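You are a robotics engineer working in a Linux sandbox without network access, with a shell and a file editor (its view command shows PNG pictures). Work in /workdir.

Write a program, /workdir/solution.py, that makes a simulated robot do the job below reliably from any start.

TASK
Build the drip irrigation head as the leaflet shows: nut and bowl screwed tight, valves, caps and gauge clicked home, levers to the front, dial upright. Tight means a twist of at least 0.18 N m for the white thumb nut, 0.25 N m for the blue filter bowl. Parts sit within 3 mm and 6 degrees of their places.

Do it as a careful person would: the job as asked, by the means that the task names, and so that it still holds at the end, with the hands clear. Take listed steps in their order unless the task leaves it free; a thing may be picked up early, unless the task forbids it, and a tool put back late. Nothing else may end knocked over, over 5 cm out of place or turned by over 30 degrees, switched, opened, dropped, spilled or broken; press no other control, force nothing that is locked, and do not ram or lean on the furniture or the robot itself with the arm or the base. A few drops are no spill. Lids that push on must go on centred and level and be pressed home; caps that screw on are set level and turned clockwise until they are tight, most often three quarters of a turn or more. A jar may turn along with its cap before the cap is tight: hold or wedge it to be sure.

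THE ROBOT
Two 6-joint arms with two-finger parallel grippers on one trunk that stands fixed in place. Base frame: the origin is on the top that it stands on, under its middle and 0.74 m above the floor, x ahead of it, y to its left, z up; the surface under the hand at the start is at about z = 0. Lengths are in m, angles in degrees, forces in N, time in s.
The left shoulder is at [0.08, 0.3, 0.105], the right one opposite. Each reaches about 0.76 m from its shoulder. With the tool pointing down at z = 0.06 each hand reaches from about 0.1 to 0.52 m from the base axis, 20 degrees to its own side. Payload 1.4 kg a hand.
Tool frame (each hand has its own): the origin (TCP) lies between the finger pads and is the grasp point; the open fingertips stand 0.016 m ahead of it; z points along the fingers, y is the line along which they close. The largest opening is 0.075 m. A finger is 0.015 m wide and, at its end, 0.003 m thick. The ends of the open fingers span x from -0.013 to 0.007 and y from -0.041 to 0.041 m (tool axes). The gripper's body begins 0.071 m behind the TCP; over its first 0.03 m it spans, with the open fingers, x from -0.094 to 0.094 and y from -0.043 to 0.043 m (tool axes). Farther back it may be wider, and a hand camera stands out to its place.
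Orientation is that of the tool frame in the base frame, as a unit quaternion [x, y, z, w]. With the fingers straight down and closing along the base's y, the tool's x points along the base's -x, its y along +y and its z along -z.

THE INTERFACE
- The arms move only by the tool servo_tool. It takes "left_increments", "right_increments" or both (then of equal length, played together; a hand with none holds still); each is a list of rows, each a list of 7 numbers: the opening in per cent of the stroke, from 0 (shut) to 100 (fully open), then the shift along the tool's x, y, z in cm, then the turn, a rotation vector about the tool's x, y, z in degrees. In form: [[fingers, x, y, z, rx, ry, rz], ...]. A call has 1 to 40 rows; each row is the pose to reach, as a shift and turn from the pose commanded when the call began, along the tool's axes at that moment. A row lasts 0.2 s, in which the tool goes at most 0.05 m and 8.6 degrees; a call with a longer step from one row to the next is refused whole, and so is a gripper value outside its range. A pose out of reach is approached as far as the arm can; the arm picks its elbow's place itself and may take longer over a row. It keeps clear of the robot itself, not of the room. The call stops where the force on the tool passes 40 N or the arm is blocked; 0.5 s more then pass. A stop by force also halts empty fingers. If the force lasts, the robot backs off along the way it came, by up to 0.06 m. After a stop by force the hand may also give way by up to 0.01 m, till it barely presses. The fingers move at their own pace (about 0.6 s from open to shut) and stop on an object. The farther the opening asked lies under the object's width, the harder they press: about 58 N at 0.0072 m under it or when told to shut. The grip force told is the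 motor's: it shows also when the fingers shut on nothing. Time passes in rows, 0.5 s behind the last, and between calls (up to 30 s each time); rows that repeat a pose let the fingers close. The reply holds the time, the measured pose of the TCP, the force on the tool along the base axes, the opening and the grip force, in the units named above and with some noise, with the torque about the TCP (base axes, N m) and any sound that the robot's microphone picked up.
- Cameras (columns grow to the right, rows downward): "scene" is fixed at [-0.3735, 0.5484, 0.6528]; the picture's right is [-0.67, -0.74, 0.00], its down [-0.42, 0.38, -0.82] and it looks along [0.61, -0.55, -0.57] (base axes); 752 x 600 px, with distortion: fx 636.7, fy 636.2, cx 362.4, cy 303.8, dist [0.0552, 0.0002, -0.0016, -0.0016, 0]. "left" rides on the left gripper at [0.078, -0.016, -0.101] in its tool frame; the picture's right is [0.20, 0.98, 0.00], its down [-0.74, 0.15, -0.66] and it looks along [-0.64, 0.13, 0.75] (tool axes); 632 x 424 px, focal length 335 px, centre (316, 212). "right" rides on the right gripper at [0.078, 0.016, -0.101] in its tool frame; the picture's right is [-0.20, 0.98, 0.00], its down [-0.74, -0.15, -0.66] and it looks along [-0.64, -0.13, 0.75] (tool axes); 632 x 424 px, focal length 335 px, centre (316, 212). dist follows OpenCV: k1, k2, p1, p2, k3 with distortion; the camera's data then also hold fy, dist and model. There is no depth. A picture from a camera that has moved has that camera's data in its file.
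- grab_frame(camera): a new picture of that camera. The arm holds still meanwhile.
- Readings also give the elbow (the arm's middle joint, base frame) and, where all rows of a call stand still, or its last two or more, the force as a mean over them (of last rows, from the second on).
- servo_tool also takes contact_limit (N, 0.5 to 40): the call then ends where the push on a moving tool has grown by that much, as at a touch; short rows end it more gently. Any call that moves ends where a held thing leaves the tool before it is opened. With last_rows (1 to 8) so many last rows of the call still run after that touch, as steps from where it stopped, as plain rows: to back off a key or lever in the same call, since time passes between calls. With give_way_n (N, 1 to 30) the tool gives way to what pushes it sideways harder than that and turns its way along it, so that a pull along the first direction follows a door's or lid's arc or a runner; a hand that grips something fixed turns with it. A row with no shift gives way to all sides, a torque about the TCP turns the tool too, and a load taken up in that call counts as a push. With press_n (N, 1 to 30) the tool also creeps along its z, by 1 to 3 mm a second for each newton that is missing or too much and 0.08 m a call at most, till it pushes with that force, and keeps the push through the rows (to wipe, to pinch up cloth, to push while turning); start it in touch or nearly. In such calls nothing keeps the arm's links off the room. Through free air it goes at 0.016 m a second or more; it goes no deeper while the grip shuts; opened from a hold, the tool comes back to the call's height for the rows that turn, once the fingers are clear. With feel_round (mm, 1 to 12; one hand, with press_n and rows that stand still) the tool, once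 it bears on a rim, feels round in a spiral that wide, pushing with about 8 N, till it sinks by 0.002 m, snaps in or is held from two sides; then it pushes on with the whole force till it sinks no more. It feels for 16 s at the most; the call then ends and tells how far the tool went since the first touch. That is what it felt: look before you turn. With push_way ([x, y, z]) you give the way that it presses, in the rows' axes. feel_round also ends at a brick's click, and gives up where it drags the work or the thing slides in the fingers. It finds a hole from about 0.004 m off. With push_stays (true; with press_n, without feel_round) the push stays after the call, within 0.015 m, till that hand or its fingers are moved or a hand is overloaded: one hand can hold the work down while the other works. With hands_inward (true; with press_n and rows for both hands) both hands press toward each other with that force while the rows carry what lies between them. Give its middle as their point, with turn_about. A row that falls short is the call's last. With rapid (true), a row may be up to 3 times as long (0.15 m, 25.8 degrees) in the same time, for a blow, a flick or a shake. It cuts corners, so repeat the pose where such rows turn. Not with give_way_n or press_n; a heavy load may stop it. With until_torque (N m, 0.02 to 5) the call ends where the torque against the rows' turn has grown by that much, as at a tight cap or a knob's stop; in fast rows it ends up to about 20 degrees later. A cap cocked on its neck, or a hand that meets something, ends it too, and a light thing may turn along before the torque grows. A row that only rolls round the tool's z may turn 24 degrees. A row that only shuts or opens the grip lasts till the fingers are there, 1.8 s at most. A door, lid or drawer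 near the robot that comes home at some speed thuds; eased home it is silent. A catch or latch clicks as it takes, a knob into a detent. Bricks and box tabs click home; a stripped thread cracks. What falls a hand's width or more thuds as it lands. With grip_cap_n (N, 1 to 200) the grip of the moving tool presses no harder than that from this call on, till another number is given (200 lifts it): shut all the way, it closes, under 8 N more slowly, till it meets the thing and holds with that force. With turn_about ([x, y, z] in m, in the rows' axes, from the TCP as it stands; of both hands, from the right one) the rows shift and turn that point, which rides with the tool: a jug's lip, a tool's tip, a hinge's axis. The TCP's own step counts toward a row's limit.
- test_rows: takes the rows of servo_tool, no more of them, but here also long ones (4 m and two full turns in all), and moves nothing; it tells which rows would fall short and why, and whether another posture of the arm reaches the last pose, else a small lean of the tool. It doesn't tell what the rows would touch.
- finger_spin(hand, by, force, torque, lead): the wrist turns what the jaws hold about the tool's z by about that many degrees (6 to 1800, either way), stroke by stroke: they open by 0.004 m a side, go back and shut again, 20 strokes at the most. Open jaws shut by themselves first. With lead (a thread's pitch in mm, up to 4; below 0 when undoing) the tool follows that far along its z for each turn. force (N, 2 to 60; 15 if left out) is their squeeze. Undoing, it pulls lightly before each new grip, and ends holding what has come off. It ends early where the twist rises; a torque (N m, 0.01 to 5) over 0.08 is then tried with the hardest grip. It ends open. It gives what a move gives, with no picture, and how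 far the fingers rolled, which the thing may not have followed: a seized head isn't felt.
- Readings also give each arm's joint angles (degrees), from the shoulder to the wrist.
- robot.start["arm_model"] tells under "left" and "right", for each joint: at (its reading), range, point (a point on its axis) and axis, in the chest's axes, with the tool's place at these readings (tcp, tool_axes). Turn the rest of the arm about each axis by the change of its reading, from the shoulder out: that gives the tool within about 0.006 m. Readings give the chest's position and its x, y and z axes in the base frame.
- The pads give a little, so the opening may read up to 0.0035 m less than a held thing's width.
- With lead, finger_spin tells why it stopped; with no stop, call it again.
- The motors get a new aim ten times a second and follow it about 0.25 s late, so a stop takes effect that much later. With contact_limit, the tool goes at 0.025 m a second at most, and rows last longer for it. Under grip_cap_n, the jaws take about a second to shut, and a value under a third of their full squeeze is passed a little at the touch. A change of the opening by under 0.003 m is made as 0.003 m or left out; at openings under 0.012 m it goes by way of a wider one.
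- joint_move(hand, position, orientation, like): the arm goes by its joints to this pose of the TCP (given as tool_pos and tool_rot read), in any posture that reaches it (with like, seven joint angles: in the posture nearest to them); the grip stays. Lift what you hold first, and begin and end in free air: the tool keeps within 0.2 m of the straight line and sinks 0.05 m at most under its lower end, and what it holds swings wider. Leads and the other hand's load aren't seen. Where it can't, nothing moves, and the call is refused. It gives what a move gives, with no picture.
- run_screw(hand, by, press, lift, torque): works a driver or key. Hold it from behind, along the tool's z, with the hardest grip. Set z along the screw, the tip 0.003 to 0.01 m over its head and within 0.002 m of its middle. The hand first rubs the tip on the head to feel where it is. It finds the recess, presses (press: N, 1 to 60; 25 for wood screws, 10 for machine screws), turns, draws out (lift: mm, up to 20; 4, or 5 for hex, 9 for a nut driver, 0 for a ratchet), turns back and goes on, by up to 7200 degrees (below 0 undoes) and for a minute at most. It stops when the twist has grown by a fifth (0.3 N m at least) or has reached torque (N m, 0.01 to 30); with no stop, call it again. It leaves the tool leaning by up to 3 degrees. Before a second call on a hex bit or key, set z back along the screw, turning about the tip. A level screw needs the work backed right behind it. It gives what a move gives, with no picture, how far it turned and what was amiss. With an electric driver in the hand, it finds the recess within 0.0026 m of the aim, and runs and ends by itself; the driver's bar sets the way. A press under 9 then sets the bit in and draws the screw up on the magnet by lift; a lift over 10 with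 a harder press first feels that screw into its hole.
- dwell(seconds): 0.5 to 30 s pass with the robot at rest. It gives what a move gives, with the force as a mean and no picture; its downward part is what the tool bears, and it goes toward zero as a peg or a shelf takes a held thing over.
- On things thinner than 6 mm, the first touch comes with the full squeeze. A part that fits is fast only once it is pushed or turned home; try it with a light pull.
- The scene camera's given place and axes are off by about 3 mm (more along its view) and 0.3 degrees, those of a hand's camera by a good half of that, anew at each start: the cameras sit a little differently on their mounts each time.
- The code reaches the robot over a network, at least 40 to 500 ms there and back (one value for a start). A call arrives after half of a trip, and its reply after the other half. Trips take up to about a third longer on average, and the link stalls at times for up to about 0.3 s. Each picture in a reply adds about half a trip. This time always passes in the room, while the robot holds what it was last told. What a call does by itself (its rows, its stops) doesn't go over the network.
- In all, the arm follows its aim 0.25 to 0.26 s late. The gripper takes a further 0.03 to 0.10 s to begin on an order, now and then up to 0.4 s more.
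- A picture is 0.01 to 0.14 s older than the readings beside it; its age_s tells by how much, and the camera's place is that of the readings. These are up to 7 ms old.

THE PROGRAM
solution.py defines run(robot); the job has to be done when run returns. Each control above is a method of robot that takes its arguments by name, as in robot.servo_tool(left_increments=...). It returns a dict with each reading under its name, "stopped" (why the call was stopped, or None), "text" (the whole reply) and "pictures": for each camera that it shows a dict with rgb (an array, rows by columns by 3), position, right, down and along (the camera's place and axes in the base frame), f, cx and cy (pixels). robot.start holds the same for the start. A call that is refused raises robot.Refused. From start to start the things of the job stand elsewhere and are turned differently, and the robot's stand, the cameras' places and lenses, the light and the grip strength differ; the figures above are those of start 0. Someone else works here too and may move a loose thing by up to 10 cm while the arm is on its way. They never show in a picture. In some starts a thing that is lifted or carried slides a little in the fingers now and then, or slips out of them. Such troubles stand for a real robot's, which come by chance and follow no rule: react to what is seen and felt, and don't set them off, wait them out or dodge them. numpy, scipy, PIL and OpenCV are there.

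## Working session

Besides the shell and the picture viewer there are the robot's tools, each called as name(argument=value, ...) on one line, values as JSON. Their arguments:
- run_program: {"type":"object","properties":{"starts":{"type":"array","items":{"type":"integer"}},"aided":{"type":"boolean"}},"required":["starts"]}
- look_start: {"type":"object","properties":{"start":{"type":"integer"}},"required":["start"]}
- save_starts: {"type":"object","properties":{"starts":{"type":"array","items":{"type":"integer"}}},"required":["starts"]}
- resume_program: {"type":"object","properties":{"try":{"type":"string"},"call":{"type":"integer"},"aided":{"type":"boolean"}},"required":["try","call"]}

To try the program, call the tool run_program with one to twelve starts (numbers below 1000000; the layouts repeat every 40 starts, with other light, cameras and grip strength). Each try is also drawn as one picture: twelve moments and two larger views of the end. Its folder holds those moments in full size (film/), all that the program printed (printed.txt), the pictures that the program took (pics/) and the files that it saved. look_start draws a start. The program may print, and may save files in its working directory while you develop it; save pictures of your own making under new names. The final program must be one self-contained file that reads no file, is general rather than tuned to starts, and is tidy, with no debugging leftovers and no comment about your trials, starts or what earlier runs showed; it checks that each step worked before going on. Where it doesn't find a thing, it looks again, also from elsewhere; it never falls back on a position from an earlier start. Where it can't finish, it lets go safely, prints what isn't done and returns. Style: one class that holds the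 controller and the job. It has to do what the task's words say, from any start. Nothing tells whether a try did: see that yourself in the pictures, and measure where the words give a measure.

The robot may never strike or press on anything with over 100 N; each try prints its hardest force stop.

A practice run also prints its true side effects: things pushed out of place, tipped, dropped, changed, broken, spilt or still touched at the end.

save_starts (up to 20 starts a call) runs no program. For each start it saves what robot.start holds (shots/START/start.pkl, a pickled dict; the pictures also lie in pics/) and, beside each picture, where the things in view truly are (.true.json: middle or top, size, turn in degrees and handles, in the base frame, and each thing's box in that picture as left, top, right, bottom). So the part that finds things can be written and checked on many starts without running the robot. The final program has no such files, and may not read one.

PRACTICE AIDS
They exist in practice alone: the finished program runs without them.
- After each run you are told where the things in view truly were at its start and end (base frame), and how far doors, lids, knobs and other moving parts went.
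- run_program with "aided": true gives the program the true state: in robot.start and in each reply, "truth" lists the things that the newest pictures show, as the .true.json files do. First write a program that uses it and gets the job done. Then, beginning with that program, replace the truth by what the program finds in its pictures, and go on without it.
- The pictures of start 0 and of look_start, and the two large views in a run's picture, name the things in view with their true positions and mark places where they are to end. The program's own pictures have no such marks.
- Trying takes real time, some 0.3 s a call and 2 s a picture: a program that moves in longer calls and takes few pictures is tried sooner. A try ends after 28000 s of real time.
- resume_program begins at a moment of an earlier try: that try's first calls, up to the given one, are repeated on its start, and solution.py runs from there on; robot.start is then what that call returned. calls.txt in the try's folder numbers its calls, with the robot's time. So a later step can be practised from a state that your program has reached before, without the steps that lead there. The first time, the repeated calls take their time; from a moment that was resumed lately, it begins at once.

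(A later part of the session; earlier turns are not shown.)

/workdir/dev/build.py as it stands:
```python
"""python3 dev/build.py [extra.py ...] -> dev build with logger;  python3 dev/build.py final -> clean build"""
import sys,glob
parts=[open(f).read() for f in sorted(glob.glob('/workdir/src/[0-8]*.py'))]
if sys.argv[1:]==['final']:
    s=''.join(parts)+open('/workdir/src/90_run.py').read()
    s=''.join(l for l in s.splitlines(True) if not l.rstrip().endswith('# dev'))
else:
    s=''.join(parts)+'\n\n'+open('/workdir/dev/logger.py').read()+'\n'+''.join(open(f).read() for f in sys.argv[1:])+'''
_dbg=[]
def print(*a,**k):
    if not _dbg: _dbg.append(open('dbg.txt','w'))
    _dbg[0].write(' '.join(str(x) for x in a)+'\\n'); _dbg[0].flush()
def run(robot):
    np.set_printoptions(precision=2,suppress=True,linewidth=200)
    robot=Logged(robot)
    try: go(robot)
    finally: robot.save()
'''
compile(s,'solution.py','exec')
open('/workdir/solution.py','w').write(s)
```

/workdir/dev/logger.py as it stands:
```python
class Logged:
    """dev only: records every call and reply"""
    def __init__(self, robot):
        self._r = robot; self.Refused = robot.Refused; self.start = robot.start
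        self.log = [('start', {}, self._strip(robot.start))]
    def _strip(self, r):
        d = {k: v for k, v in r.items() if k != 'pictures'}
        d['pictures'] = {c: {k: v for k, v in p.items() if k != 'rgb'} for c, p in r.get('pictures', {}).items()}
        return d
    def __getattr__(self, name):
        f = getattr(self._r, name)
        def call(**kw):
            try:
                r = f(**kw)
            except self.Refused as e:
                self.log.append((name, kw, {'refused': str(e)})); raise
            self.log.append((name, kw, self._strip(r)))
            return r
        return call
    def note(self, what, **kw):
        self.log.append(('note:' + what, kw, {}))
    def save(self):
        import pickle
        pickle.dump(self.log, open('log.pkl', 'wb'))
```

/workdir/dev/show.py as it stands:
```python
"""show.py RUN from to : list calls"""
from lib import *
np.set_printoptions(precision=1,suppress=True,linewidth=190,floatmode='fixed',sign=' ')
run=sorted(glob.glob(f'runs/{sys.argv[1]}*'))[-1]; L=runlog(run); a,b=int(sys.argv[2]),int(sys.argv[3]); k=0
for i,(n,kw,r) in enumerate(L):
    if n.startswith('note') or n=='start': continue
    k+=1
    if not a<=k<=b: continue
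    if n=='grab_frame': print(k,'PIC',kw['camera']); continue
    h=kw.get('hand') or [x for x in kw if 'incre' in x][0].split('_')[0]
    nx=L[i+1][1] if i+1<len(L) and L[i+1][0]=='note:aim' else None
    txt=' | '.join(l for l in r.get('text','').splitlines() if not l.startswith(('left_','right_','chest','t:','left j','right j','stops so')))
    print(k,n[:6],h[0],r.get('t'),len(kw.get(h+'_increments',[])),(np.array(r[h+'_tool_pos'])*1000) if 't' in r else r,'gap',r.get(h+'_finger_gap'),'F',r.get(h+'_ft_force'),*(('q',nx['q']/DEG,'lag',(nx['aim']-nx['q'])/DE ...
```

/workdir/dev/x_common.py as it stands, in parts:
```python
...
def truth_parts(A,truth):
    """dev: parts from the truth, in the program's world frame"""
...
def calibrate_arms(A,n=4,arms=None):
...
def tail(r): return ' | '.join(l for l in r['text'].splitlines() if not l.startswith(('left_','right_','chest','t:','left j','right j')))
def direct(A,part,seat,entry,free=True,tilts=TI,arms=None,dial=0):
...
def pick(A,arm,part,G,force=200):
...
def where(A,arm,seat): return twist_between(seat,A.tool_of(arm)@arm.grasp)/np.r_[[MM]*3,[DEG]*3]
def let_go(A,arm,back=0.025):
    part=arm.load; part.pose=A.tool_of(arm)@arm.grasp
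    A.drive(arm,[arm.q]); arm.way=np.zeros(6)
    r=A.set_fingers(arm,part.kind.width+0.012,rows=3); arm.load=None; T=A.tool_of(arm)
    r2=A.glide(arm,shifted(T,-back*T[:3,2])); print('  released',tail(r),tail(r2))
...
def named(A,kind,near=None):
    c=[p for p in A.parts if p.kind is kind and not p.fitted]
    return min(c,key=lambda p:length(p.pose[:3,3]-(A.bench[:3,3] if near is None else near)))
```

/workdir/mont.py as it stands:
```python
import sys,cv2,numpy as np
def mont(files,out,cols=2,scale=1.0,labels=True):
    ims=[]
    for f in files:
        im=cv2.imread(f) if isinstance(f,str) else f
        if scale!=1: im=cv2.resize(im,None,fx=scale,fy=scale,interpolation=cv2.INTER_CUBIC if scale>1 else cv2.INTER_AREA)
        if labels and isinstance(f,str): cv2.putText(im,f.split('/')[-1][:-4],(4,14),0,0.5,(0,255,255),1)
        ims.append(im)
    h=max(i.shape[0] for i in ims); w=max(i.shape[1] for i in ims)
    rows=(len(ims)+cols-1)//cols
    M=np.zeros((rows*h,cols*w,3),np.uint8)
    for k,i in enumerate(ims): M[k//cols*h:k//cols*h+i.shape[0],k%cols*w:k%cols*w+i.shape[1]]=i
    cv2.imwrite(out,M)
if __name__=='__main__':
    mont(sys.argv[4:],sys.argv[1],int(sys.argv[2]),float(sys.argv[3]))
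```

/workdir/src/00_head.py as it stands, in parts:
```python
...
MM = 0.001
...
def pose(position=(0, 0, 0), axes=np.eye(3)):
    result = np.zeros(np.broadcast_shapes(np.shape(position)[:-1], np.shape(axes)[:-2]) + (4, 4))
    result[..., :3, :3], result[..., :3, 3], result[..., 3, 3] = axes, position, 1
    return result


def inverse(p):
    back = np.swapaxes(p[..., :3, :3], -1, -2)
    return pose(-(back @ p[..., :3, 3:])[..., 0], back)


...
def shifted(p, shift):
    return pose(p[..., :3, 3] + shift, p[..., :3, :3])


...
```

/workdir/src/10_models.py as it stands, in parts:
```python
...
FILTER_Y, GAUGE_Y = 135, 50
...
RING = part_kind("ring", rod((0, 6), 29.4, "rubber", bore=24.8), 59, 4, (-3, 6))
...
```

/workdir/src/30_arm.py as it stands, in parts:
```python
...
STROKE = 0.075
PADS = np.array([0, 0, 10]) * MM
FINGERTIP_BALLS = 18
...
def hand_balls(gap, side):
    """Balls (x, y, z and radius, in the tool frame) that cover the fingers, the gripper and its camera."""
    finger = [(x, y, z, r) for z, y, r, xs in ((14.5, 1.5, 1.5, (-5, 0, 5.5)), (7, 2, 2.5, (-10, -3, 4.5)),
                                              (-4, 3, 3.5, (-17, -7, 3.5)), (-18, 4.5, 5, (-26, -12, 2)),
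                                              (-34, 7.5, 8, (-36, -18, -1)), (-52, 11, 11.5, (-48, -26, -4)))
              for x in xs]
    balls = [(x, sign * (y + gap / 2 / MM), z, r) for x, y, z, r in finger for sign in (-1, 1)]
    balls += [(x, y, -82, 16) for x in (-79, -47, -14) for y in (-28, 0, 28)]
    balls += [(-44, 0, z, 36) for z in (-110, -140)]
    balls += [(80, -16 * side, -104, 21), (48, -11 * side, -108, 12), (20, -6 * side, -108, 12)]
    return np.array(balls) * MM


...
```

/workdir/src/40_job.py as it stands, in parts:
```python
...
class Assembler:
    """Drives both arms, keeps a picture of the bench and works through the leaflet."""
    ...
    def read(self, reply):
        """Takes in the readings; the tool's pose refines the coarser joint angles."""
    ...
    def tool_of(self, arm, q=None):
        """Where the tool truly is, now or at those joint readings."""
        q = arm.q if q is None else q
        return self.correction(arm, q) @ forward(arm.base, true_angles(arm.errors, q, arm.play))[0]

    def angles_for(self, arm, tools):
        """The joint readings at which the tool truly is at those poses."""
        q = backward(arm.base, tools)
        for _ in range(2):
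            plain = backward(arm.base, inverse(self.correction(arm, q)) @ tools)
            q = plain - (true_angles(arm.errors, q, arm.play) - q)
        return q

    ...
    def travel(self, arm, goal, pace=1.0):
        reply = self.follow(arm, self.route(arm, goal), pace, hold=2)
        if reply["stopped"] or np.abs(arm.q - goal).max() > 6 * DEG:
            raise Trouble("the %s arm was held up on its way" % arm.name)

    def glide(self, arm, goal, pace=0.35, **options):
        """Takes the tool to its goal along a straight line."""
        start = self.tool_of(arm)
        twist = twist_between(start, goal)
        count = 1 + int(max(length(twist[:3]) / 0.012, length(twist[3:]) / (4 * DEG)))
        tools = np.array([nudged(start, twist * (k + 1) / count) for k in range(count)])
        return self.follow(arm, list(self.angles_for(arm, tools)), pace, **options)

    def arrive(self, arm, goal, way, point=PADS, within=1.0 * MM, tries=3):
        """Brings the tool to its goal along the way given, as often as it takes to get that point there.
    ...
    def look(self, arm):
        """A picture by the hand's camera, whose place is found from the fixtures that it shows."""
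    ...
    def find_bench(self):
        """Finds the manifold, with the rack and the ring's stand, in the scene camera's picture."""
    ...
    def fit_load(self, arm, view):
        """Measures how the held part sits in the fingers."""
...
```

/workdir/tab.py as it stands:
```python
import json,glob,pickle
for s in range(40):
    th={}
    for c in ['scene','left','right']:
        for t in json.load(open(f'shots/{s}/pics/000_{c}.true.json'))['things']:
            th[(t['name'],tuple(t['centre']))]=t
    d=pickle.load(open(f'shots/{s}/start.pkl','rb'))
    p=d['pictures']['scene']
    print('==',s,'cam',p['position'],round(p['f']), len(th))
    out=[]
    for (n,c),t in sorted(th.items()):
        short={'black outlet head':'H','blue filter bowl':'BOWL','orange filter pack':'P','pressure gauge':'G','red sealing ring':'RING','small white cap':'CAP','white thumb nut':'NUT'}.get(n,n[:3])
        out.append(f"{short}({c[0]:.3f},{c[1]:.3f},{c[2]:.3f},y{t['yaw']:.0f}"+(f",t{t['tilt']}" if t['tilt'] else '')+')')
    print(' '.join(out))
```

View /workdir/start0/pics/000_scene.png

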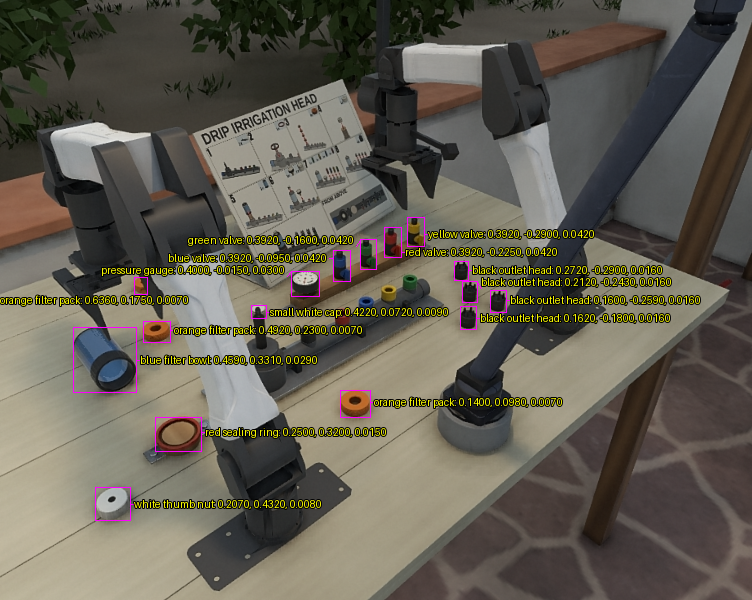

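```bash
cd /workdir && cat runs/012_start1/dbg.txt | head -60; ls runs; ls; python3 tab.py 2>/dev/null | head -20
```

```text
  look left score 0.70 n 639 reach 66 surprise 1.9 moved [ 7.   4.3 -5.6  2.8  4.5  4.1]
  look left score 0.76 n 511 reach 27 surprise 1.9 moved [-0.5  7.3 -5.6  0.4  0.5 -0.3]
  look left score 0.74 n 387 reach 12 surprise 1.7 moved [-3.1  0.9  0.3  0.1  0.3 -0.2]
  look left score 0.76 n 248 reach 17 surprise 0.8 moved [ 1.5  1.5 -0.3 -0.1 -0.2  0.1]
left errors [ 0.01 -0.5   0.54  2.55 -0.39 -4.65] [17.06  0.69 -4.13] [ 0.66 -0.38  0.01] [-1.23  1.14  0.53]
clear [0.02] 0.4454838563638055
  look left score 0.66 n 376 reach 11 surprise 2.1 moved [-1.   1.7  1.2  0.2 -0.1 -0.3]
  look left score 0.62 n 241 reach 8 surprise 2.0 moved [ 1.6 -0.  -0.4  0.4 -0.1  0.1]
  look left score 0.57 n 192 reach 6 surprise 1.1 moved [-0.6 -0.1 -0.1  0.1  0.1  0.1]
touch 0 0.03 0.004 model 4.1 seen 3.5 [ 1.9 -3.1  1.5]
  look left score 0.58 n 171 reach 6 surprise 1.2 moved [ 0.3  1.   0.3 -0.   0.   0.1]
touch 0 0.03 -0.003 model -1.9 seen -1.6 [0.4 0.5 1.6]
  look left score 0.55 n 163 reach 6 surprise 1.6 moved [ 0.2  0.8  0.8 -0.   0.   0.2]
touch 0 0.03 -0.01 model -2.9 seen -2.6 [ 2.  -0.8  8.3]
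  look left score 0.56 n 161 reach 7 surprise 1.7 moved [ 0.2  0.9  1.1 -0.   0.   0.2]
touch 0 0.03 -0.016 model -3.3 seen -2.6 [ 2.3 -1.1 11.4]
clear [0.02] 0.45455415454621106
  look left score 0.63 n 356 reach 7 surprise 1.8 moved [ 0.2  0.8 -0.8 -0.2  0.1  0.1]
  look left score 0.60 n 218 reach 6 surprise 1.4 moved [ 0.2  0.3  0.7  0.1 -0.1 -0.1]
  look left score 0.58 n 153 reach 6 surprise 1.0 moved [-0.4 -0.1  0.3  0.1  0.1 -0. ]
touch 0 0.0 0.004 model 4.2 seen 4.1 [-0.2 -0.3  2.8]
  look left score 0.55 n 120 reach 6 surprise 0.6 moved [-0.2 -0.1  0.1  0.1  0.1  0. ]
touch 0 0.0 -0.003 model -2.6 seen -2.6 [-0.7  0.3  4.4]
  look left score 0.57 n 121 reach 6 surprise 1.2 moved [-0.7 -0.3  0.5 -0.   0.1 -0. ]
touch 0 0.0 -0.01 model -3.1 seen -2.8 [-0.3 -0.7  8.1]
  look left score 0.56 n 121 reach 6 surprise 1.6 moved [-0.5 -0.2  0.8 -0.1  0.  -0. ]
touch 0 0.0 -0.016 model -3.5 seen -3.0 [ 0.4 -1.9 11.8]
clear [0.01] 0.7677517012685653
  look left score 0.58 n 523 reach 6 surprise 1.0 moved [ 0.1  0.2 -0.4 -0.  -0.  -0.1]
003_start0
004_start0
005_start0
005_start1
006_start0
006_start22
007_start0
008_start10
008_start19
009_start0
009_start1
010_start0
011_start13
012_start1
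dev
kin.py
mont.py
pics
runs
shots
solution.py
src
start0
tab.py
v
== 0 cam [-0.3735  0.5484  0.6528] 637 16
H(0.160,-0.259,0.016,y-105) H(0.162,-0.180,0.016,y-120) H(0.212,-0.243,0.016,y-97) H(0.272,-0.290,0.016,y-127) BOWL(0.459,0.331,0.029,y-3,t91) blu(0.392,-0.095,0.042,y-90) gre(0.392,-0.160,0.042,y-90) P(0.140,0.098,0.007,y-112) P(0.492,0.230,0.007,y-60) P(0.636,0.175,0.007,y-106) G(0.400,-0.015,0.030,y-90) RING(0.250,0.320,0.015,y-90) red(0.392,-0.225,0.042,y-90) CAP(0.422,0.072,0.009,y136) NUT(0.207,0.432,0.008,y-69) yel(0.392,-0.290,0.042,y-90)
== 1 cam [-0.2425  0.6779  1.2245] 816 16
H(0.192,-0.127,0.016,y-78) H(0.241,-0.245,0.016,y-96) H(0.265,-0.359,0.013,y-90,t90) BOWL(0.489,0.284,0.029,y168,t91) blu(0.392,-0.095,0.042,y-90) gre(0.392,-0.160,0.042,y-90) P(0.095,0.136,0.007,y-50) P(0.366,0.356,0.007,y76) P(0.385,0.188,0.007,y-25) P(0.502,0.094,0.007,y-14) G(0.400,-0.015,0.030,y-90) RING(0.250,0.320,0.015,y-90) red(0.392,-0.225,0.042,y-90) CAP(0.345,0.030,0.009,y-98) NUT(0.253,0.481,0.008,y150) yel(0.392,-0.290,0.042,y-90)
== 2 cam [-0.1374  0.8534  1.085 ] 816 16
H(0.150,-0.436,0.013,y52,t90) H(0.163,-0.239,0.013,y25,t90) H(0.193,-0.357,0.016,y-97) H(0.329,-0.452,0.016,y-82) BOWL(0.480,0.160,0.029,y74,t91) blu(0.392,-0.195,0.042,y-90) gre(0.392,-0.260,0.042,y-90) P(0.045,0.158,0.007,y131) P(0.371,0.162,0.007,y107) P(0.409,0.278,0.007,y165) P(0.574,0.279,0.007,y112) G(0.368,-0.078,0.017,y46,t57) RING(0.250,0.220,0.015,y-90) red(0.392,-0.325,0.042,y-90) NUT(0.330,0.261,0.008,y-165) yel(0.392,-0.390,0.042,y-90)
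== 3 cam [-0.3537 -1.3068  1.1181] 816 16
H(0.166,-0.398,0.016,y-112) H(0.240,-0.359,0.016,y-81) H(0.291,-0.327,0.016,y-87) BOWL(0.444,0.249,0.029,y91,t91) blu(0.392,-0.195,0.042,y-90) gre(0.392,-0.260,0.042,y-90) P(0.322,0.313,0.007,y82) P(0.382,0.425,0.007,y11) P(0.407,0.116,0.007,y-127) P(0.470,-0.167,0.007,y12) G(0.400,-0.115,0.030,y-90) RING(0.250,0.220,0.015,y-90) red(0.392,-0.325,0.042,y-90) CAP(0.453,0.005,0.009,y-41) NUT(0.273,0.414,0.008,y36) yel(0.392,-0.390,0.042,y-90)
== 4 cam [-0.0288 -1.0786  0.9694] 816 16
H(0.154,-0.358,0.016,y-115) H(0.253,-0.457,0.016,y-69) H(0.301,-0.335,0.016,y-72) H(0.331,-0.393,0.016,y-61) BOWL(0.510,0.308,0.029,y145,t91) blu(0.392,-0.195,0.042,y-90) gre(0.392,-0.260,0.042,y-90) P(0.081,0.006,0.007,y175) P(0.127,0.158,0.007,y-79) P(0.165,0.000,0.007,y5) P(0.480,-0.088,0.007,y102) G(0.398,-0.037,0.024,y-1,t90) RING(0.250,0.220,0.015,y-90) red(0.392,-0.325,0.042,y-90) NUT(0.329,0.253,0.008,y-165) yel(0.392,-0.390,0.042,y-90)
== 5 cam [-0.6897 -1.1947  0.75  ] 816 16
H(0.245,-0.288,0.013,y-23,t90) H(0.299,-0.306,0.016,y-90) H(0.342,-0.399,0.013,y-107,t90) BOWL(0.407,0.269,0.029,y95,t91) blu(0.392,-0.145,0.042,y-90) gre(0.392,-0.210,0.042,y-90) P(0.117,0.055,0.007,y167) P(0.392,0.099,0.007,y151) P(0.472,0.388,0.007,y21) P(0.611,0.083,0.007,y-34) G(0.400,-0.065,0.030,y-90) RING(0.250,0.270,0.015,y-90) red(0.392,-0.275,0.042,y-90) CAP(0.357,0.030,0.009,y-64) NUT(0.248,0.448,0.008,y145) yel(0.392,-0.340,0.042,y-90)
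== 6 cam [-0.6978 -1.1635  1.22  ] 816 16
H(0.117,-0.461,0.013,y-176,t90) H(0.174,-0.309,0.016,y-84) H(0.216,-0.467,0.013,y74,t90) H(0.295,-0.428,0.016,y-62) BOWL(0.466,0.156,0.029,y139,t91) blu(0.392,-0.295,0.042,y-90) gre(0.392,-0.360,0.042,y-90) P(0.154,0.129,0.007,y3) P(0.338,0.163,0.007,y-157) P(0.377,0.014,0.007,y-69) G(0.400,-0.215,0.030,y-90) RING(0.250,0.120,0.015,y-90) red(0.392,-0.425,0.042,y-90) CAP(0.365,-0.125,0.009,y-93) NUT(0.348,0.265,0.008,y-77) yel(0.392,-0.490,0.042,y-90)
== 7 cam [ 0.1058 -0.2809  1.1447] 523 16
H(0.113,-0.552,0.013,y-70,t90) H(0.177,-0.597,0.013,y-8,t90) H(0.178,-0.455,0.016,y-63) BOWL(0.416,-0.053,0.056,y-95) blu(0.392,-0.395,0.042,y-90) gre(0.392,-0.460,0.042,y-90) P(0.138,-0.024,0.007,y-3) P(0.141,-0.195,0.007,y-84) P(0.486,-0.221,0.007,y19) P(0.509,-0.421,0.007,y-135) G(0.400,-0.315,0.030,y-90) RING(0.250,0.020,0.015,y-90) red(0.392,-0.525,0.042,y-90) CAP(0.392,-0.216,0.009,y19) NUT(0.338,0.046,0.008,y38) yel(0.392,-0.590,0.042,y-90)
== 8 cam [-0.2219 -1.0694  1.4886] 816 16
H(0.167,-0.430,0.016,y-59) H(0.258,-0.440,0.016,y-74) H(0.270,-0.331,0.016,y-53) H(0.324,-0.331,0.013,y12,t90) BOWL(0.389,0.159,0.056,y-86) blu(0.392,-0.195,0.042,y-90) gre(0.392,-0.260,0.042,y-90) P(0.165,0.120,0.007,y-152) P(0.466,-0.183,0.007,y168) P(0.497,0.245,0.007,y120) P(0.577,0.145,0.007,y-53) G(0.400,-0.115,0.030,y-90) RING(0.250,0.220,0.015,y-90) red(0.392,-0.325,0.042,y-90) NUT(0.354,0.262,0.008,y-68) yel(0.392,-0.390,0.042,y-90)
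== 9 cam [ 0.0684 -1.2403  0.8468] 816 16
H(0.126,-0.442,0.013,y31,t90) H(0.188,-0.361,0.016,y-83) H(0.205,-0.469,0.016,y-66) H(0.260,-0.536,0.016,y-71) BOWL(0.459,0.024,0.056,y-71) blu(0.392,-0.295,0.042,y-90) gre(0.392,-0.360,0.042,y-90) P(0.183,-0.096,0.007,y2) P(0.354,0.228,0.007,y-15) P(0.510,0.162,0.007,y-63) G(0.400,-0.215,0.030,y-90) RING(0.250,0.120,0.015,y-90) red(0.392,-0.425,0.042,y-90) CAP(0.364,-0.014,0.009,y111) NUT(0.352,0.129,0.008,y157) yel(0.392,-0.490,0.042,y-90)
```

```bash
cd /workdir && python3 - <<'E'
import re
s=open('src/30_arm.py').read()
s=s.replace("PADS = np.array([0, 0, 10]) * MM","PADS = np.array([0, 0, 8]) * MM")
s=s.replace("((14.5, 1.5, 1.5, (-5, 0, 5.5)), (7, 2, 2.5, (-10, -3, 4.5)),","((12.5, 1.5, 1.5, (-5, 0, 5.5)), (5, 2, 2.5, (-10, -3, 4.5)),")
open('src/30_arm.py','w').write(s)
E
cat > dev/e9.py <<'E'
def tr(A,w,z=0): print('TRUTH',[(t['centre'],t['yaw'],t['tilt'],t['foot_top_z'],t['size']) for t in A.truth if w in t['name'] and t['centre'][2]>z])
def lower(A,arm,goal,seat,hs):
    for h in hs:
        r=A.glide(arm,goal(h),hold=2,touching=True); print('  down',h,where(A,arm,seat),arm.force,tail(r))
def go(robot):
    A=Assembler(robot); A.find_bench(); truth_parts(A,robot.start['truth'])
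    arms=A.arms[:1]; calibrate_arms(A,arms=arms); arm=arms[0]
    at=lambda z: A.bench@pose([0,FILTER_Y*MM,z])
    part=named(A,RING); home=part.pose
    for force,dz in ((3,-0.002),(8,-0.002),(20,-0.002)):
        part.pose=home
        arm,G,seat=direct(A,part,at(0.056),0.09,arms=arms); pick(A,arm,part,shifted(G,dz*Z),force)
        A.fit_load(arm,A.look(arm)); tr(A,'ring'); print('gap',arm.gap)
        if arm.gap>0.03: break
        let_go(A,arm,0.04); A.look(arm); tr(A,'ring')
    else: return
    A.travel(arm,A.angles_for(arm,shifted(seat,0.1*Z)@inverse(arm.grasp))); A.look(arm); print('gap',arm.gap)
    if arm.gap<0.03: return
    A.glide(arm,shifted(seat,0.035*Z)@inverse(arm.grasp))
    goal=lambda h: shifted(seat,(0.017+h)*Z)@inverse(arm.grasp)
    A.fit_load(arm,A.look(arm)); A.arrive(arm,goal(0.004),-Z,arm.grasp[:3,3],0.6*MM,3); A.fit_load(arm,A.look(arm))
    lower(A,arm,goal,seat,(-0.004,-0.012,-0.018)); A.look(arm); tr(A,'ring'); let_go(A,arm); A.glide(arm,shifted(A.tool_of(arm),0.05*Z)); A.look(arm); tr(A,'ring')
E
python3 dev/build.py dev/x_common.py dev/e9.py
```

```text
(no output)
```

run_program(starts=[13,1], aided=true)

```text
start 13: the program ran to its end; ended at 42 s after 21 calls; force stops 0; side effects: none; picture: runs/013_start13/film.png
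truly, at the start (base frame, m): red sealing ring middle [0.2, 0.47, 0.015], turned -90.0 degrees; orange filter pack middle [0.435, 0.453, 0.007], turned 19.0 degrees; orange filter pack middle [0.055, 0.438, 0.007], turned 135.0 degrees; orange filter pack middle [0.493, 0.305, 0.007], turned -81.0 degrees; orange filter pack middle [0.344, 0.599, 0.007], turned 124.0 degrees; white thumb nut middle [0.282, 0.474, 0.008], turned -85.0 degrees; blue filter bowl middle [0.347, 0.366, 0.056], turned -105.0 degrees; small white cap middle [0.323, 0.218, 0.009], turned 136.0 degrees; red valve middle [0.342, -0.075, 0.042], turned -90.0 degrees; black outlet head middle [0.142, -0.082, 0.016], turned -82.0 degrees; blue valve middle [0.342, 0.055, 0.042], turned -90.0 degrees; black outlet head middle [0.064, -0.063, 0.016], turned -126.0 degrees; yellow valve middle [0.342, -0.14, 0.042], turned -90.0 degrees; black outlet head middle [0.128, 0.008, 0.016], turned -80.0 degrees; green valve middle [0.342, -0.01, 0.042], turned -90.0 degrees; black outlet head middle [0.168, -0.16, 0.016], turned -55.0 degrees
truly, at the end (base frame, m): red sealing ring middle [0.2, 0.472, 0.015], turned -89.0 degrees; orange filter pack middle [0.435, 0.453, 0.007], turned 19.0 degrees; orange filter pack middle [0.055, 0.438, 0.007], turned 135.0 degrees; orange filter pack middle [0.493, 0.305, 0.007], turned -81.0 degrees; orange filter pack middle [0.344, 0.599, 0.007], turned 124.0 degrees; white thumb nut middle [0.282, 0.474, 0.008], turned -85.0 degrees; blue filter bowl middle [0.347, 0.366, 0.056], turned -105.0 degrees; small white cap middle [0.323, 0.218, 0.009], turned 136.0 degrees; pressure gauge middle [0.35, 0.135, 0.03], turned -90.0 degrees; red valve middle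 [0.342, -0.075, 0.042], turned -90.0 degrees; black outlet head middle [0.142, -0.082, 0.016], turned -82.0 degrees; black outlet head middle [0.064, -0.063, 0.016], turned -126.0 degrees; yellow valve middle [0.342, -0.14, 0.042], turned -90.0 degrees; black outlet head middle [0.128, 0.008, 0.016], turned -80.0 degrees; black outlet head middle [0.168, -0.16, 0.016], turned -55.0 degrees; drip manifold middle [0.22, 0.18, 0.07], turned -90.0 degrees

start 1: the program ran to its end; ended at 41 s after 20 calls; force stops 0; side effects: none; picture: runs/013_start1/film.png
truly, at the start (base frame, m): red sealing ring middle [0.25, 0.32, 0.015], turned -90.0 degrees; orange filter pack middle [0.385, 0.188, 0.007], turned -25.0 degrees; orange filter pack middle [0.502, 0.094, 0.007], turned -14.0 degrees; orange filter pack middle [0.095, 0.136, 0.007], turned -50.0 degrees; orange filter pack middle [0.366, 0.356, 0.007], turned 76.0 degrees; white thumb nut middle [0.253, 0.481, 0.008], turned 150.0 degrees; blue filter bowl middle [0.489, 0.284, 0.029], turned 168.0 degrees; small white cap middle [0.345, 0.03, 0.009], turned -98.0 degrees; pressure gauge middle [0.4, -0.015, 0.03], turned -90.0 degrees; red valve middle [0.392, -0.225, 0.042], turned -90.0 degrees; black outlet head middle [0.192, -0.127, 0.016], turned -78.0 degrees; blue valve middle [0.392, -0.095, 0.042], turned -90.0 degrees; black outlet head middle [0.265, -0.359, 0.013], turned -90.0 degrees; yellow valve middle [0.392, -0.29, 0.042], turned -90.0 degrees; black outlet head middle [0.241, -0.245, 0.016], turned -96.0 degrees; green valve middle [0.392, -0.16, 0.042], turned -90.0 degrees
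truly, at the end (base frame, m): red sealing ring middle [0.251, 0.32, 0.015], turned -90.0 degrees; orange filter pack middle [0.385, 0.188, 0.007], turned -25.0 degrees; orange filter pack middle [0.095, 0.136, 0.007], turned -50.0 degrees; orange filter pack middle [0.366, 0.356, 0.007], turned 76.0 degrees; white thumb nut middle [0.253, 0.481, 0.008], turned 150.0 degrees; blue filter bowl middle [0.489, 0.284, 0.029], turned 168.0 degrees; small white cap middle [0.345, 0.03, 0.009], turned -98.0 degrees; pressure gauge middle [0.4, -0.015, 0.03], turned -90.0 degrees; red valve middle [0.392, -0.225, 0.042], turned -90.0 degrees; black outlet head middle [0.192, -0.127, 0.016], turned -78.0 degrees; blue valve middle [0.392, -0.095, 0.042], turned -90.0 degrees; black outlet head middle [0.265, -0.359, 0.013], turned -90.0 degrees; yellow valve middle [0.392, -0.29, 0.042], turned -90.0 degrees; black outlet head middle [0.241, -0.245, 0.016], turned -96.0 degrees; green valve middle [0.392, -0.16, 0.042], turned -90.0 degrees; black outlet head middle [0.192, -0.267, 0.013], turned -178.0 degrees
```

```bash
cd /workdir && cat runs/013_start13/dbg.txt runs/013_start1/dbg.txt | cut -c1-250; ls runs/013_start1/pics
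```

```text
  look left score 0.67 n 432 reach 66 surprise 1.1 moved [ 3.7 10.  -4.8  2.3  0.9  2.6]
  look left score 0.73 n 612 reach 25 surprise 2.1 moved [ 2.5  6.3  0.   1.3 -0.7  0. ]
  look left score 0.69 n 530 reach 19 surprise 1.1 moved [ 1.1 -2.7  0.8  0.   0.2 -0.2]
  look left score 0.78 n 346 reach 13 surprise 1.0 moved [ 0.2  1.9 -0.4  0.2  0.1  0. ]
left errors [-0.35 -0.06  0.38  2.28 -2.74 -2.24] [12.16  1.37 -1.78] [ 0.08 -0.38 -0.24] [-2.06  0.8   0.11]
PLAN ring cost 2.3 left az 75.0 tilt 20.0
  look left score 0.50 n 152 reach 20 surprise 0.8 moved [ 0.2 -2.1 -1.4 -0.4  0.1 -0.1]
  refit score 0.74 n 237 [ 0.17  1.03 -1.08 -0.13  0.11 -0.  ]
  at grasp ['2.5', '1.0'] [-0.52  0.05 -0.07 -0.07  0.21 -0.23]
  gap 0.0581 6.7 
  lifted gap 0.0427
  look left score 0.23 n 236 reach 9 surprise 0.9 moved [-0.  0. -0.  0.  0.  0.]
  load ring score 0.01 n 205 surprise 0.5 [ 0.71  0.17  0.12  0.03 -0.76 -0.04]
TRUTH [([0.2, 0.472, 0.015], -89.0, 0, [0.012, 0.018], [0.059, 0.059, 0.006])]
gap 0.0427
  look left score 0.52 n 328 reach 7 surprise 1.4 moved [-0.1 -1.3  0.  -0.1 -0.   0. ]
gap 0.0
  look left score 0.70 n 637 reach 66 surprise 1.5 moved [ 7.1  4.3 -5.6  2.7  4.8  4. ]
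  look left score 0.75 n 518 reach 27 surprise 1.8 moved [-0.4  7.  -4.9  0.3  0.2 -0.1]
  look left score 0.74 n 387 reach 12 surprise 1.7 moved [-3.1  0.7  0.5  0.1  0.3 -0.2]
  look left score 0.78 n 241 reach 17 surprise 0.8 moved [ 1.5  1.6 -0.4 -0.  -0.2  0.2]
left errors [-0.05 -0.27  0.52  2.57 -0.53 -4.7 ] [16.84  0.37 -3.92] [ 0.4  -0.4  -0.03] [-1.34  1.27  0.34]
PLAN ring cost 1.9 left az 45.0 tilt -10.0
  look left score 0.51 n 172 reach 14 surprise 1.2 moved [ 0.3 -2.1 -0.6 -0.  -0.1 -0. ]
  refit score 0.76 n 246 [-0.08 -0.08  0.58  0.02 -0.01 -0.  ]
  at grasp ['1.4'] [ 0.57  0.9  -0.94  0.14  0.26  0.43]
  gap 0.0586 6.4 
  lifted gap 0.0446
  look left score 0.40 n 225 reach 9 surprise 0.8 moved [0. 0. 0. 0. 0. 0.]
  load ring score 0.14 n 234 surprise 1.8 [ 2.63 -1.16  0.98 -0.3  -1.03 -0.26]
TRUTH [([0.251, 0.32, 0.015], -90.0, 0, [0.012, 0.018], [0.059, 0.059, 0.006])]
gap 0.0446
  look left score 0.65 n 171 reach 7 surprise 1.6 moved [-0.9  0.1 -0.5  0.1  0.2  0.2]
gap 0.0
000_left.json
000_left.png
000_right.json
000_right.png
000_scene.json
000_scene.png
005_left.json
005_left.png
008_left.json
008_left.png
010_left.json
010_left.png
013_left.json
013_left.png
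017_left.json
017_left.png
024_left.json
024_left.png
026_left.json
026_left.png
```

```bash
cd /workdir && sed -i 's/if arm.gap>0.03: break/if arm.gap>0.047: break/; s/((3,-0.002),(8,-0.002),(20,-0.002))/((8,-0.002),(16,-0.002),(40,-0.002))/' dev/e9.py && python3 dev/build.py dev/x_common.py dev/e9.py && python3 mont.py v/a.png 2 1 runs/013_start1/pics/017_left.png runs/013_start1/pics/024_left.png;  python3 dev/show.py 013_start1 12 20
```

```text
12 servo_ l 28.7 6 [ 192.2  458.6   80.4] gap 0.0749 F [-0.3, 2.3, 2.2]  
13 PIC left
14 servo_ l 30.9 7 [ 199.7  471.6   47.2] gap 0.0749 F [1.4, -0.4, 1.1]  
15 servo_ l 32.9 7 [ 198.2  472.3   48.2] gap 0.0749 F [0.7, -0.5, 1.5]  
16 servo_ l 34.2 4 [ 198.6  479.7   28.5] gap 0.0749 F [0.3, -0.3, 1.9]  
17 servo_ l 36.8 4 [ 198.4  479.6   27.4] gap 0.0581 F [0.0, 0.6, 3.3] {'grip_cap_n': 3} 
18 servo_ l 38.5 5 [ 198.1  478.9   56.2] gap 0.0427 F [-1.2, -1.2, -2.6]  stopped in row 5 (left hand): the held thing left the tool; the commanded pose is now the measured one
19 PIC left
20 servo_ l 41.9 13 [ 220.2  309.8  169.0] gap 0.0 F [-1.7, 1.2, -2.4]  
```

run_program(starts=[13,1], aided=true)

```text
start 13: the program ran to its end; ended at 76 s after 44 calls; force stops 0; side effects: none; picture: runs/014_start13/film.png
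truly, at the start (base frame, m): red sealing ring middle [0.2, 0.47, 0.015], turned -90.0 degrees; orange filter pack middle [0.435, 0.453, 0.007], turned 19.0 degrees; orange filter pack middle [0.055, 0.438, 0.007], turned 135.0 degrees; orange filter pack middle [0.493, 0.305, 0.007], turned -81.0 degrees; orange filter pack middle [0.344, 0.599, 0.007], turned 124.0 degrees; white thumb nut middle [0.282, 0.474, 0.008], turned -85.0 degrees; blue filter bowl middle [0.347, 0.366, 0.056], turned -105.0 degrees; small white cap middle [0.323, 0.218, 0.009], turned 136.0 degrees; red valve middle [0.342, -0.075, 0.042], turned -90.0 degrees; black outlet head middle [0.142, -0.082, 0.016], turned -82.0 degrees; blue valve middle [0.342, 0.055, 0.042], turned -90.0 degrees; black outlet head middle [0.064, -0.063, 0.016], turned -126.0 degrees; yellow valve middle [0.342, -0.14, 0.042], turned -90.0 degrees; black outlet head middle [0.128, 0.008, 0.016], turned -80.0 degrees; green valve middle [0.342, -0.01, 0.042], turned -90.0 degrees; black outlet head middle [0.168, -0.16, 0.016], turned -55.0 degrees
truly, at the end (base frame, m): red sealing ring middle [0.207, 0.473, 0.015], turned -81.0 degrees; orange filter pack middle [0.435, 0.453, 0.007], turned 19.0 degrees; orange filter pack middle [0.055, 0.438, 0.007], turned 135.0 degrees; orange filter pack middle [0.493, 0.305, 0.007], turned -81.0 degrees; orange filter pack middle [0.344, 0.599, 0.007], turned 124.0 degrees; white thumb nut middle [0.282, 0.474, 0.008], turned -85.0 degrees; blue filter bowl middle [0.347, 0.366, 0.056], turned -105.0 degrees; small white cap middle [0.323, 0.218, 0.009], turned 136.0 degrees; pressure gauge middle [0.35, 0.135, 0.03], turned -90.0 degrees; red valve middle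 [0.342, -0.075, 0.042], turned -90.0 degrees; black outlet head middle [0.142, -0.082, 0.016], turned -82.0 degrees; blue valve middle [0.342, 0.055, 0.042], turned -90.0 degrees; black outlet head middle [0.064, -0.063, 0.016], turned -126.0 degrees; yellow valve middle [0.342, -0.14, 0.042], turned -90.0 degrees; black outlet head middle [0.128, 0.008, 0.016], turned -80.0 degrees; black outlet head middle [0.168, -0.16, 0.016], turned -55.0 degrees

start 1: the program ran to its end; ended at 82 s after 47 calls; force stops 0; side effects: none; picture: runs/014_start1/film.png
truly, at the start (base frame, m): red sealing ring middle [0.25, 0.32, 0.015], turned -90.0 degrees; orange filter pack middle [0.385, 0.188, 0.007], turned -25.0 degrees; orange filter pack middle [0.502, 0.094, 0.007], turned -14.0 degrees; orange filter pack middle [0.095, 0.136, 0.007], turned -50.0 degrees; orange filter pack middle [0.366, 0.356, 0.007], turned 76.0 degrees; white thumb nut middle [0.253, 0.481, 0.008], turned 150.0 degrees; blue filter bowl middle [0.489, 0.284, 0.029], turned 168.0 degrees; small white cap middle [0.345, 0.03, 0.009], turned -98.0 degrees; pressure gauge middle [0.4, -0.015, 0.03], turned -90.0 degrees; red valve middle [0.392, -0.225, 0.042], turned -90.0 degrees; black outlet head middle [0.192, -0.127, 0.016], turned -78.0 degrees; blue valve middle [0.392, -0.095, 0.042], turned -90.0 degrees; black outlet head middle [0.265, -0.359, 0.013], turned -90.0 degrees; yellow valve middle [0.392, -0.29, 0.042], turned -90.0 degrees; black outlet head middle [0.241, -0.245, 0.016], turned -96.0 degrees; green valve middle [0.392, -0.16, 0.042], turned -90.0 degrees
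truly, at the end (base frame, m): red sealing ring middle [0.261, 0.325, 0.013], turned -96.0 degrees; orange filter pack middle [0.385, 0.188, 0.007], turned -25.0 degrees; orange filter pack middle [0.502, 0.094, 0.007], turned -14.0 degrees; orange filter pack middle [0.095, 0.136, 0.007], turned -50.0 degrees; orange filter pack middle [0.366, 0.356, 0.007], turned 76.0 degrees; white thumb nut middle [0.253, 0.481, 0.008], turned 150.0 degrees; blue filter bowl middle [0.489, 0.284, 0.029], turned 168.0 degrees; small white cap middle [0.345, 0.03, 0.009], turned -98.0 degrees; pressure gauge middle [0.4, -0.015, 0.03], turned -90.0 degrees; red valve middle [0.392, -0.225, 0.042], turned -90.0 degrees; black outlet head middle [0.192, -0.127, 0.016], turned -78.0 degrees; blue valve middle [0.392, -0.095, 0.042], turned -90.0 degrees; black outlet head middle [0.265, -0.359, 0.013], turned -90.0 degrees; yellow valve middle [0.392, -0.29, 0.042], turned -90.0 degrees; black outlet head middle [0.241, -0.245, 0.016], turned -96.0 degrees; green valve middle [0.392, -0.16, 0.042], turned -90.0 degrees
```

```bash
cd /workdir && cat runs/014_start13/dbg.txt runs/014_start1/dbg.txt | grep -v look | cut -c1-250; ls runs/014_start1/pics/*png runs/014_start13/pics/*png | tr '\n' ' '
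```

```text
left errors [-0.29  0.04  0.45  2.21 -2.74 -2.12] [11.89  1.06 -1.38] [ 0.02 -0.45 -0.2 ] [-2.06  0.82  0.09]
PLAN ring cost 2.3 left az 75.0 tilt 20.0
  refit score 0.74 n 238 [ 0.12  1.05 -1.03 -0.15  0.1  -0.  ]
  at grasp ['3.0', '0.4'] [-0.79 -0.65 -0.58 -0.01  0.17 -0.32]
  gap 0.0583 6.3 
  lifted gap 0.0413
  load ring score 0.02 n 195 surprise 0.6 [-0.39 -0.79  0.   -0.13  0.25  0.19]
TRUTH [([0.2, 0.472, 0.015], -91.0, 1, [0.012, 0.018], [0.059, 0.059, 0.006])]
gap 0.0413
  released  
TRUTH [([0.2, 0.472, 0.015], -91.0, 2, [0.011, 0.019], [0.059, 0.059, 0.006])]
PLAN ring cost 2.3 left az 75.0 tilt 20.0
  refit score 0.67 n 242 [ 0.51  4.04 -1.61 -0.48  0.09  0.  ]
  at grasp ['0.7'] [-0.51 -0.34 -0.51  0.03  0.22 -0.01]
  gap 0.0578 10.8 
  lifted gap 0.0365
  load ring score 0.02 n 206 surprise 1.0 [ 1.51  0.58  0.19  0.1  -1.18 -0.14]
TRUTH [([0.208, 0.477, 0.014], -95.0, 20, [-0.003, 0.03], [0.059, 0.059, 0.006])]
gap 0.0365
  released  
TRUTH [([0.208, 0.477, 0.014], -95.0, 20, [-0.003, 0.03], [0.059, 0.059, 0.006])]
PLAN ring cost 2.3 left az 75.0 tilt 20.0
  refit score 0.25 n 240 [ 2.52 -3.33  0.23  0.05 -0.04 -0.  ]
  at grasp ['2.1', '2.4'] [ 1.39  0.93  1.68  0.18 -0.38 -0.2 ]
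  gap 0.0588 35.2 
  lifted gap 0.0588
  load ring score 0.23 n 258 surprise 2.4 [-0.68  1.5   1.32 -1.37  1.33  2.15]
TRUTH [([0.204, 0.473, 0.015], -85.0, 14, [0.003, 0.028], [0.059, 0.059, 0.006])]
gap 0.0588
gap 0.0
left errors [-0.01 -0.62  0.55  2.54 -0.42 -4.69] [16.87  0.5  -3.85] [ 0.69 -0.35 -0.  ] [-1.48  1.18  0.53]
PLAN ring cost 1.9 left az 45.0 tilt -10.0
  refit score 0.74 n 248 [-0.07 -0.11  0.65  0.01 -0.    0.  ]
  at grasp ['1.7', '1.3'] [ 1.4  -0.7   0.52  0.16  0.21  0.32]
  gap 0.0583 8.3 
  lifted gap 0.0453
  load ring score 0.09 n 196 surprise 2.4 [-3.79 -1.01 -0.9  -0.31 -2.68 -0.28]
TRUTH [([0.25, 0.319, 0.015], -90.0, 0, [0.012, 0.018], [0.059, 0.059, 0.006])]
gap 0.0453
  released  
TRUTH [([0.25, 0.318, 0.015], -90.0, 0, [0.012, 0.018], [0.059, 0.059, 0.006])]
PLAN ring cost 1.9 left az 45.0 tilt -10.0
  refit score 0.77 n 248 [-0.12 -1.62 -0.33 -0.03  0.    0.  ]
  at grasp ['2.1', '0.3'] [-1.17  0.69  0.26 -0.18  0.2   0.35]
  gap 0.0583 14.3 
  lifted gap 0.044
  load ring score 0.12 n 204 surprise 2.0 [-3.59 -0.72 -0.22 -0.01  2.52 -0.01]
TRUTH [([0.255, 0.327, 0.014], -90.0, 14, [0.001, 0.028], [0.059, 0.059, 0.006])]
gap 0.044
  released  
TRUTH [([0.255, 0.327, 0.014], -90.0, 14, [0.001, 0.027], [0.059, 0.059, 0.006])]
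PLAN ring cost 1.9 left az 45.0 tilt -10.0
  refit score 0.41 n 243 [ 3.3   3.68 -0.19 -0.04  0.03  0.  ]
  at grasp ['1.8', '0.7'] [-0.29 -0.22 -0.44 -0.04  0.08  0.38]
  gap 0.0573 34.7 
  lifted gap 0.0102
  load ring score 0.12 n 235 surprise 2.1 [ 2.92 -1.94  0.55  0.01  1.38 -0.  ]
TRUTH [([0.261, 0.325, 0.013], -96.0, 21, [-0.004, 0.03], [0.059, 0.059, 0.006])]
gap 0.0102
  released  
TRUTH [([0.261, 0.325, 0.013], -96.0, 21, [-0.004, 0.03], [0.059, 0.059, 0.006])]
runs/014_start1/pics/000_left.png runs/014_start1/pics/000_right.png runs/014_start1/pics/000_scene.png runs/014_start1/pics/005_left.png runs/014_start1/pics/008_left.png runs/014_start1/pics/010_left.png runs/014_start1/pics/013_left.png runs/014_start1/pics/017_left.png runs/014_start1/pics/025_left.png runs/014_start1/pics/030_left.png runs/014_start1/pics/032_left.png runs/014_start1/pics/040_left.png runs/014_start1/pics/045_left.png runs/014_start1/pics/047_left.png runs/014_start1/pics/055_left.png runs/014_start1/pics/060_left.png runs/014_start13/pics/000_left.png runs/014_start13/pics/000_right.png runs/014_start13/pics/000_scene.png runs/014_start13/pics/006_left.png runs/014_start13/pics/009_left.png runs/014_start13/pics/011_left.png runs/014_start13/pics/013_left.png runs/014_start13/pics/017_left.png runs/014_start13/pics/025_left.png runs/014_start13/pics/029_left.png runs/014_start13/pics/032_left.png runs/014_start13/pics/038_left.png runs/014_start13/pics/043_left.png runs/014_start13/pics/045_left.png runs/014_start13/pics/053_left.png runs/014_start13/pics/056_left.png 
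```

```bash
cd /workdir && python3 mont.py v/a.png 2 1 runs/014_start1/pics/017_left.png runs/014_start1/pics/025_left.png runs/014_start1/pics/040_left.png runs/014_start13/pics/053_left.png; python3 dev/show.py 014_start1 14 47 | grep -i -E "stop|cap"
```

```text
17 servo_ l 36.8 4 [ 198.2  478.5   27.1] gap 0.0583 F [1.1, -0.5, 2.7] {'grip_cap_n': 8} 
18 servo_ l 38.6 5 [ 197.5  477.9   55.7] gap 0.0413 F [0.0, 0.7, -3.2]  stopped in row 5 (left hand): the held thing left the tool; the commanded pose is now the measured one
28 servo_ l 50.2 4 [ 198.6  482.9   27.4] gap 0.0578 F [0.9, -1.1, 3.5] {'grip_cap_n': 16} 
29 servo_ l 52.3 5 [ 197.8  482.2   58.5] gap 0.0365 F [0.4, -0.1, -2.4]  stopped in row 5 (left hand): the held thing left the tool; the commanded pose is now the measured one
40 servo_ l 70.3 4 [ 201.2  479.5   31.1] gap 0.0588 F [0.4, -1.7, 4.5] {'grip_cap_n': 40} 
```

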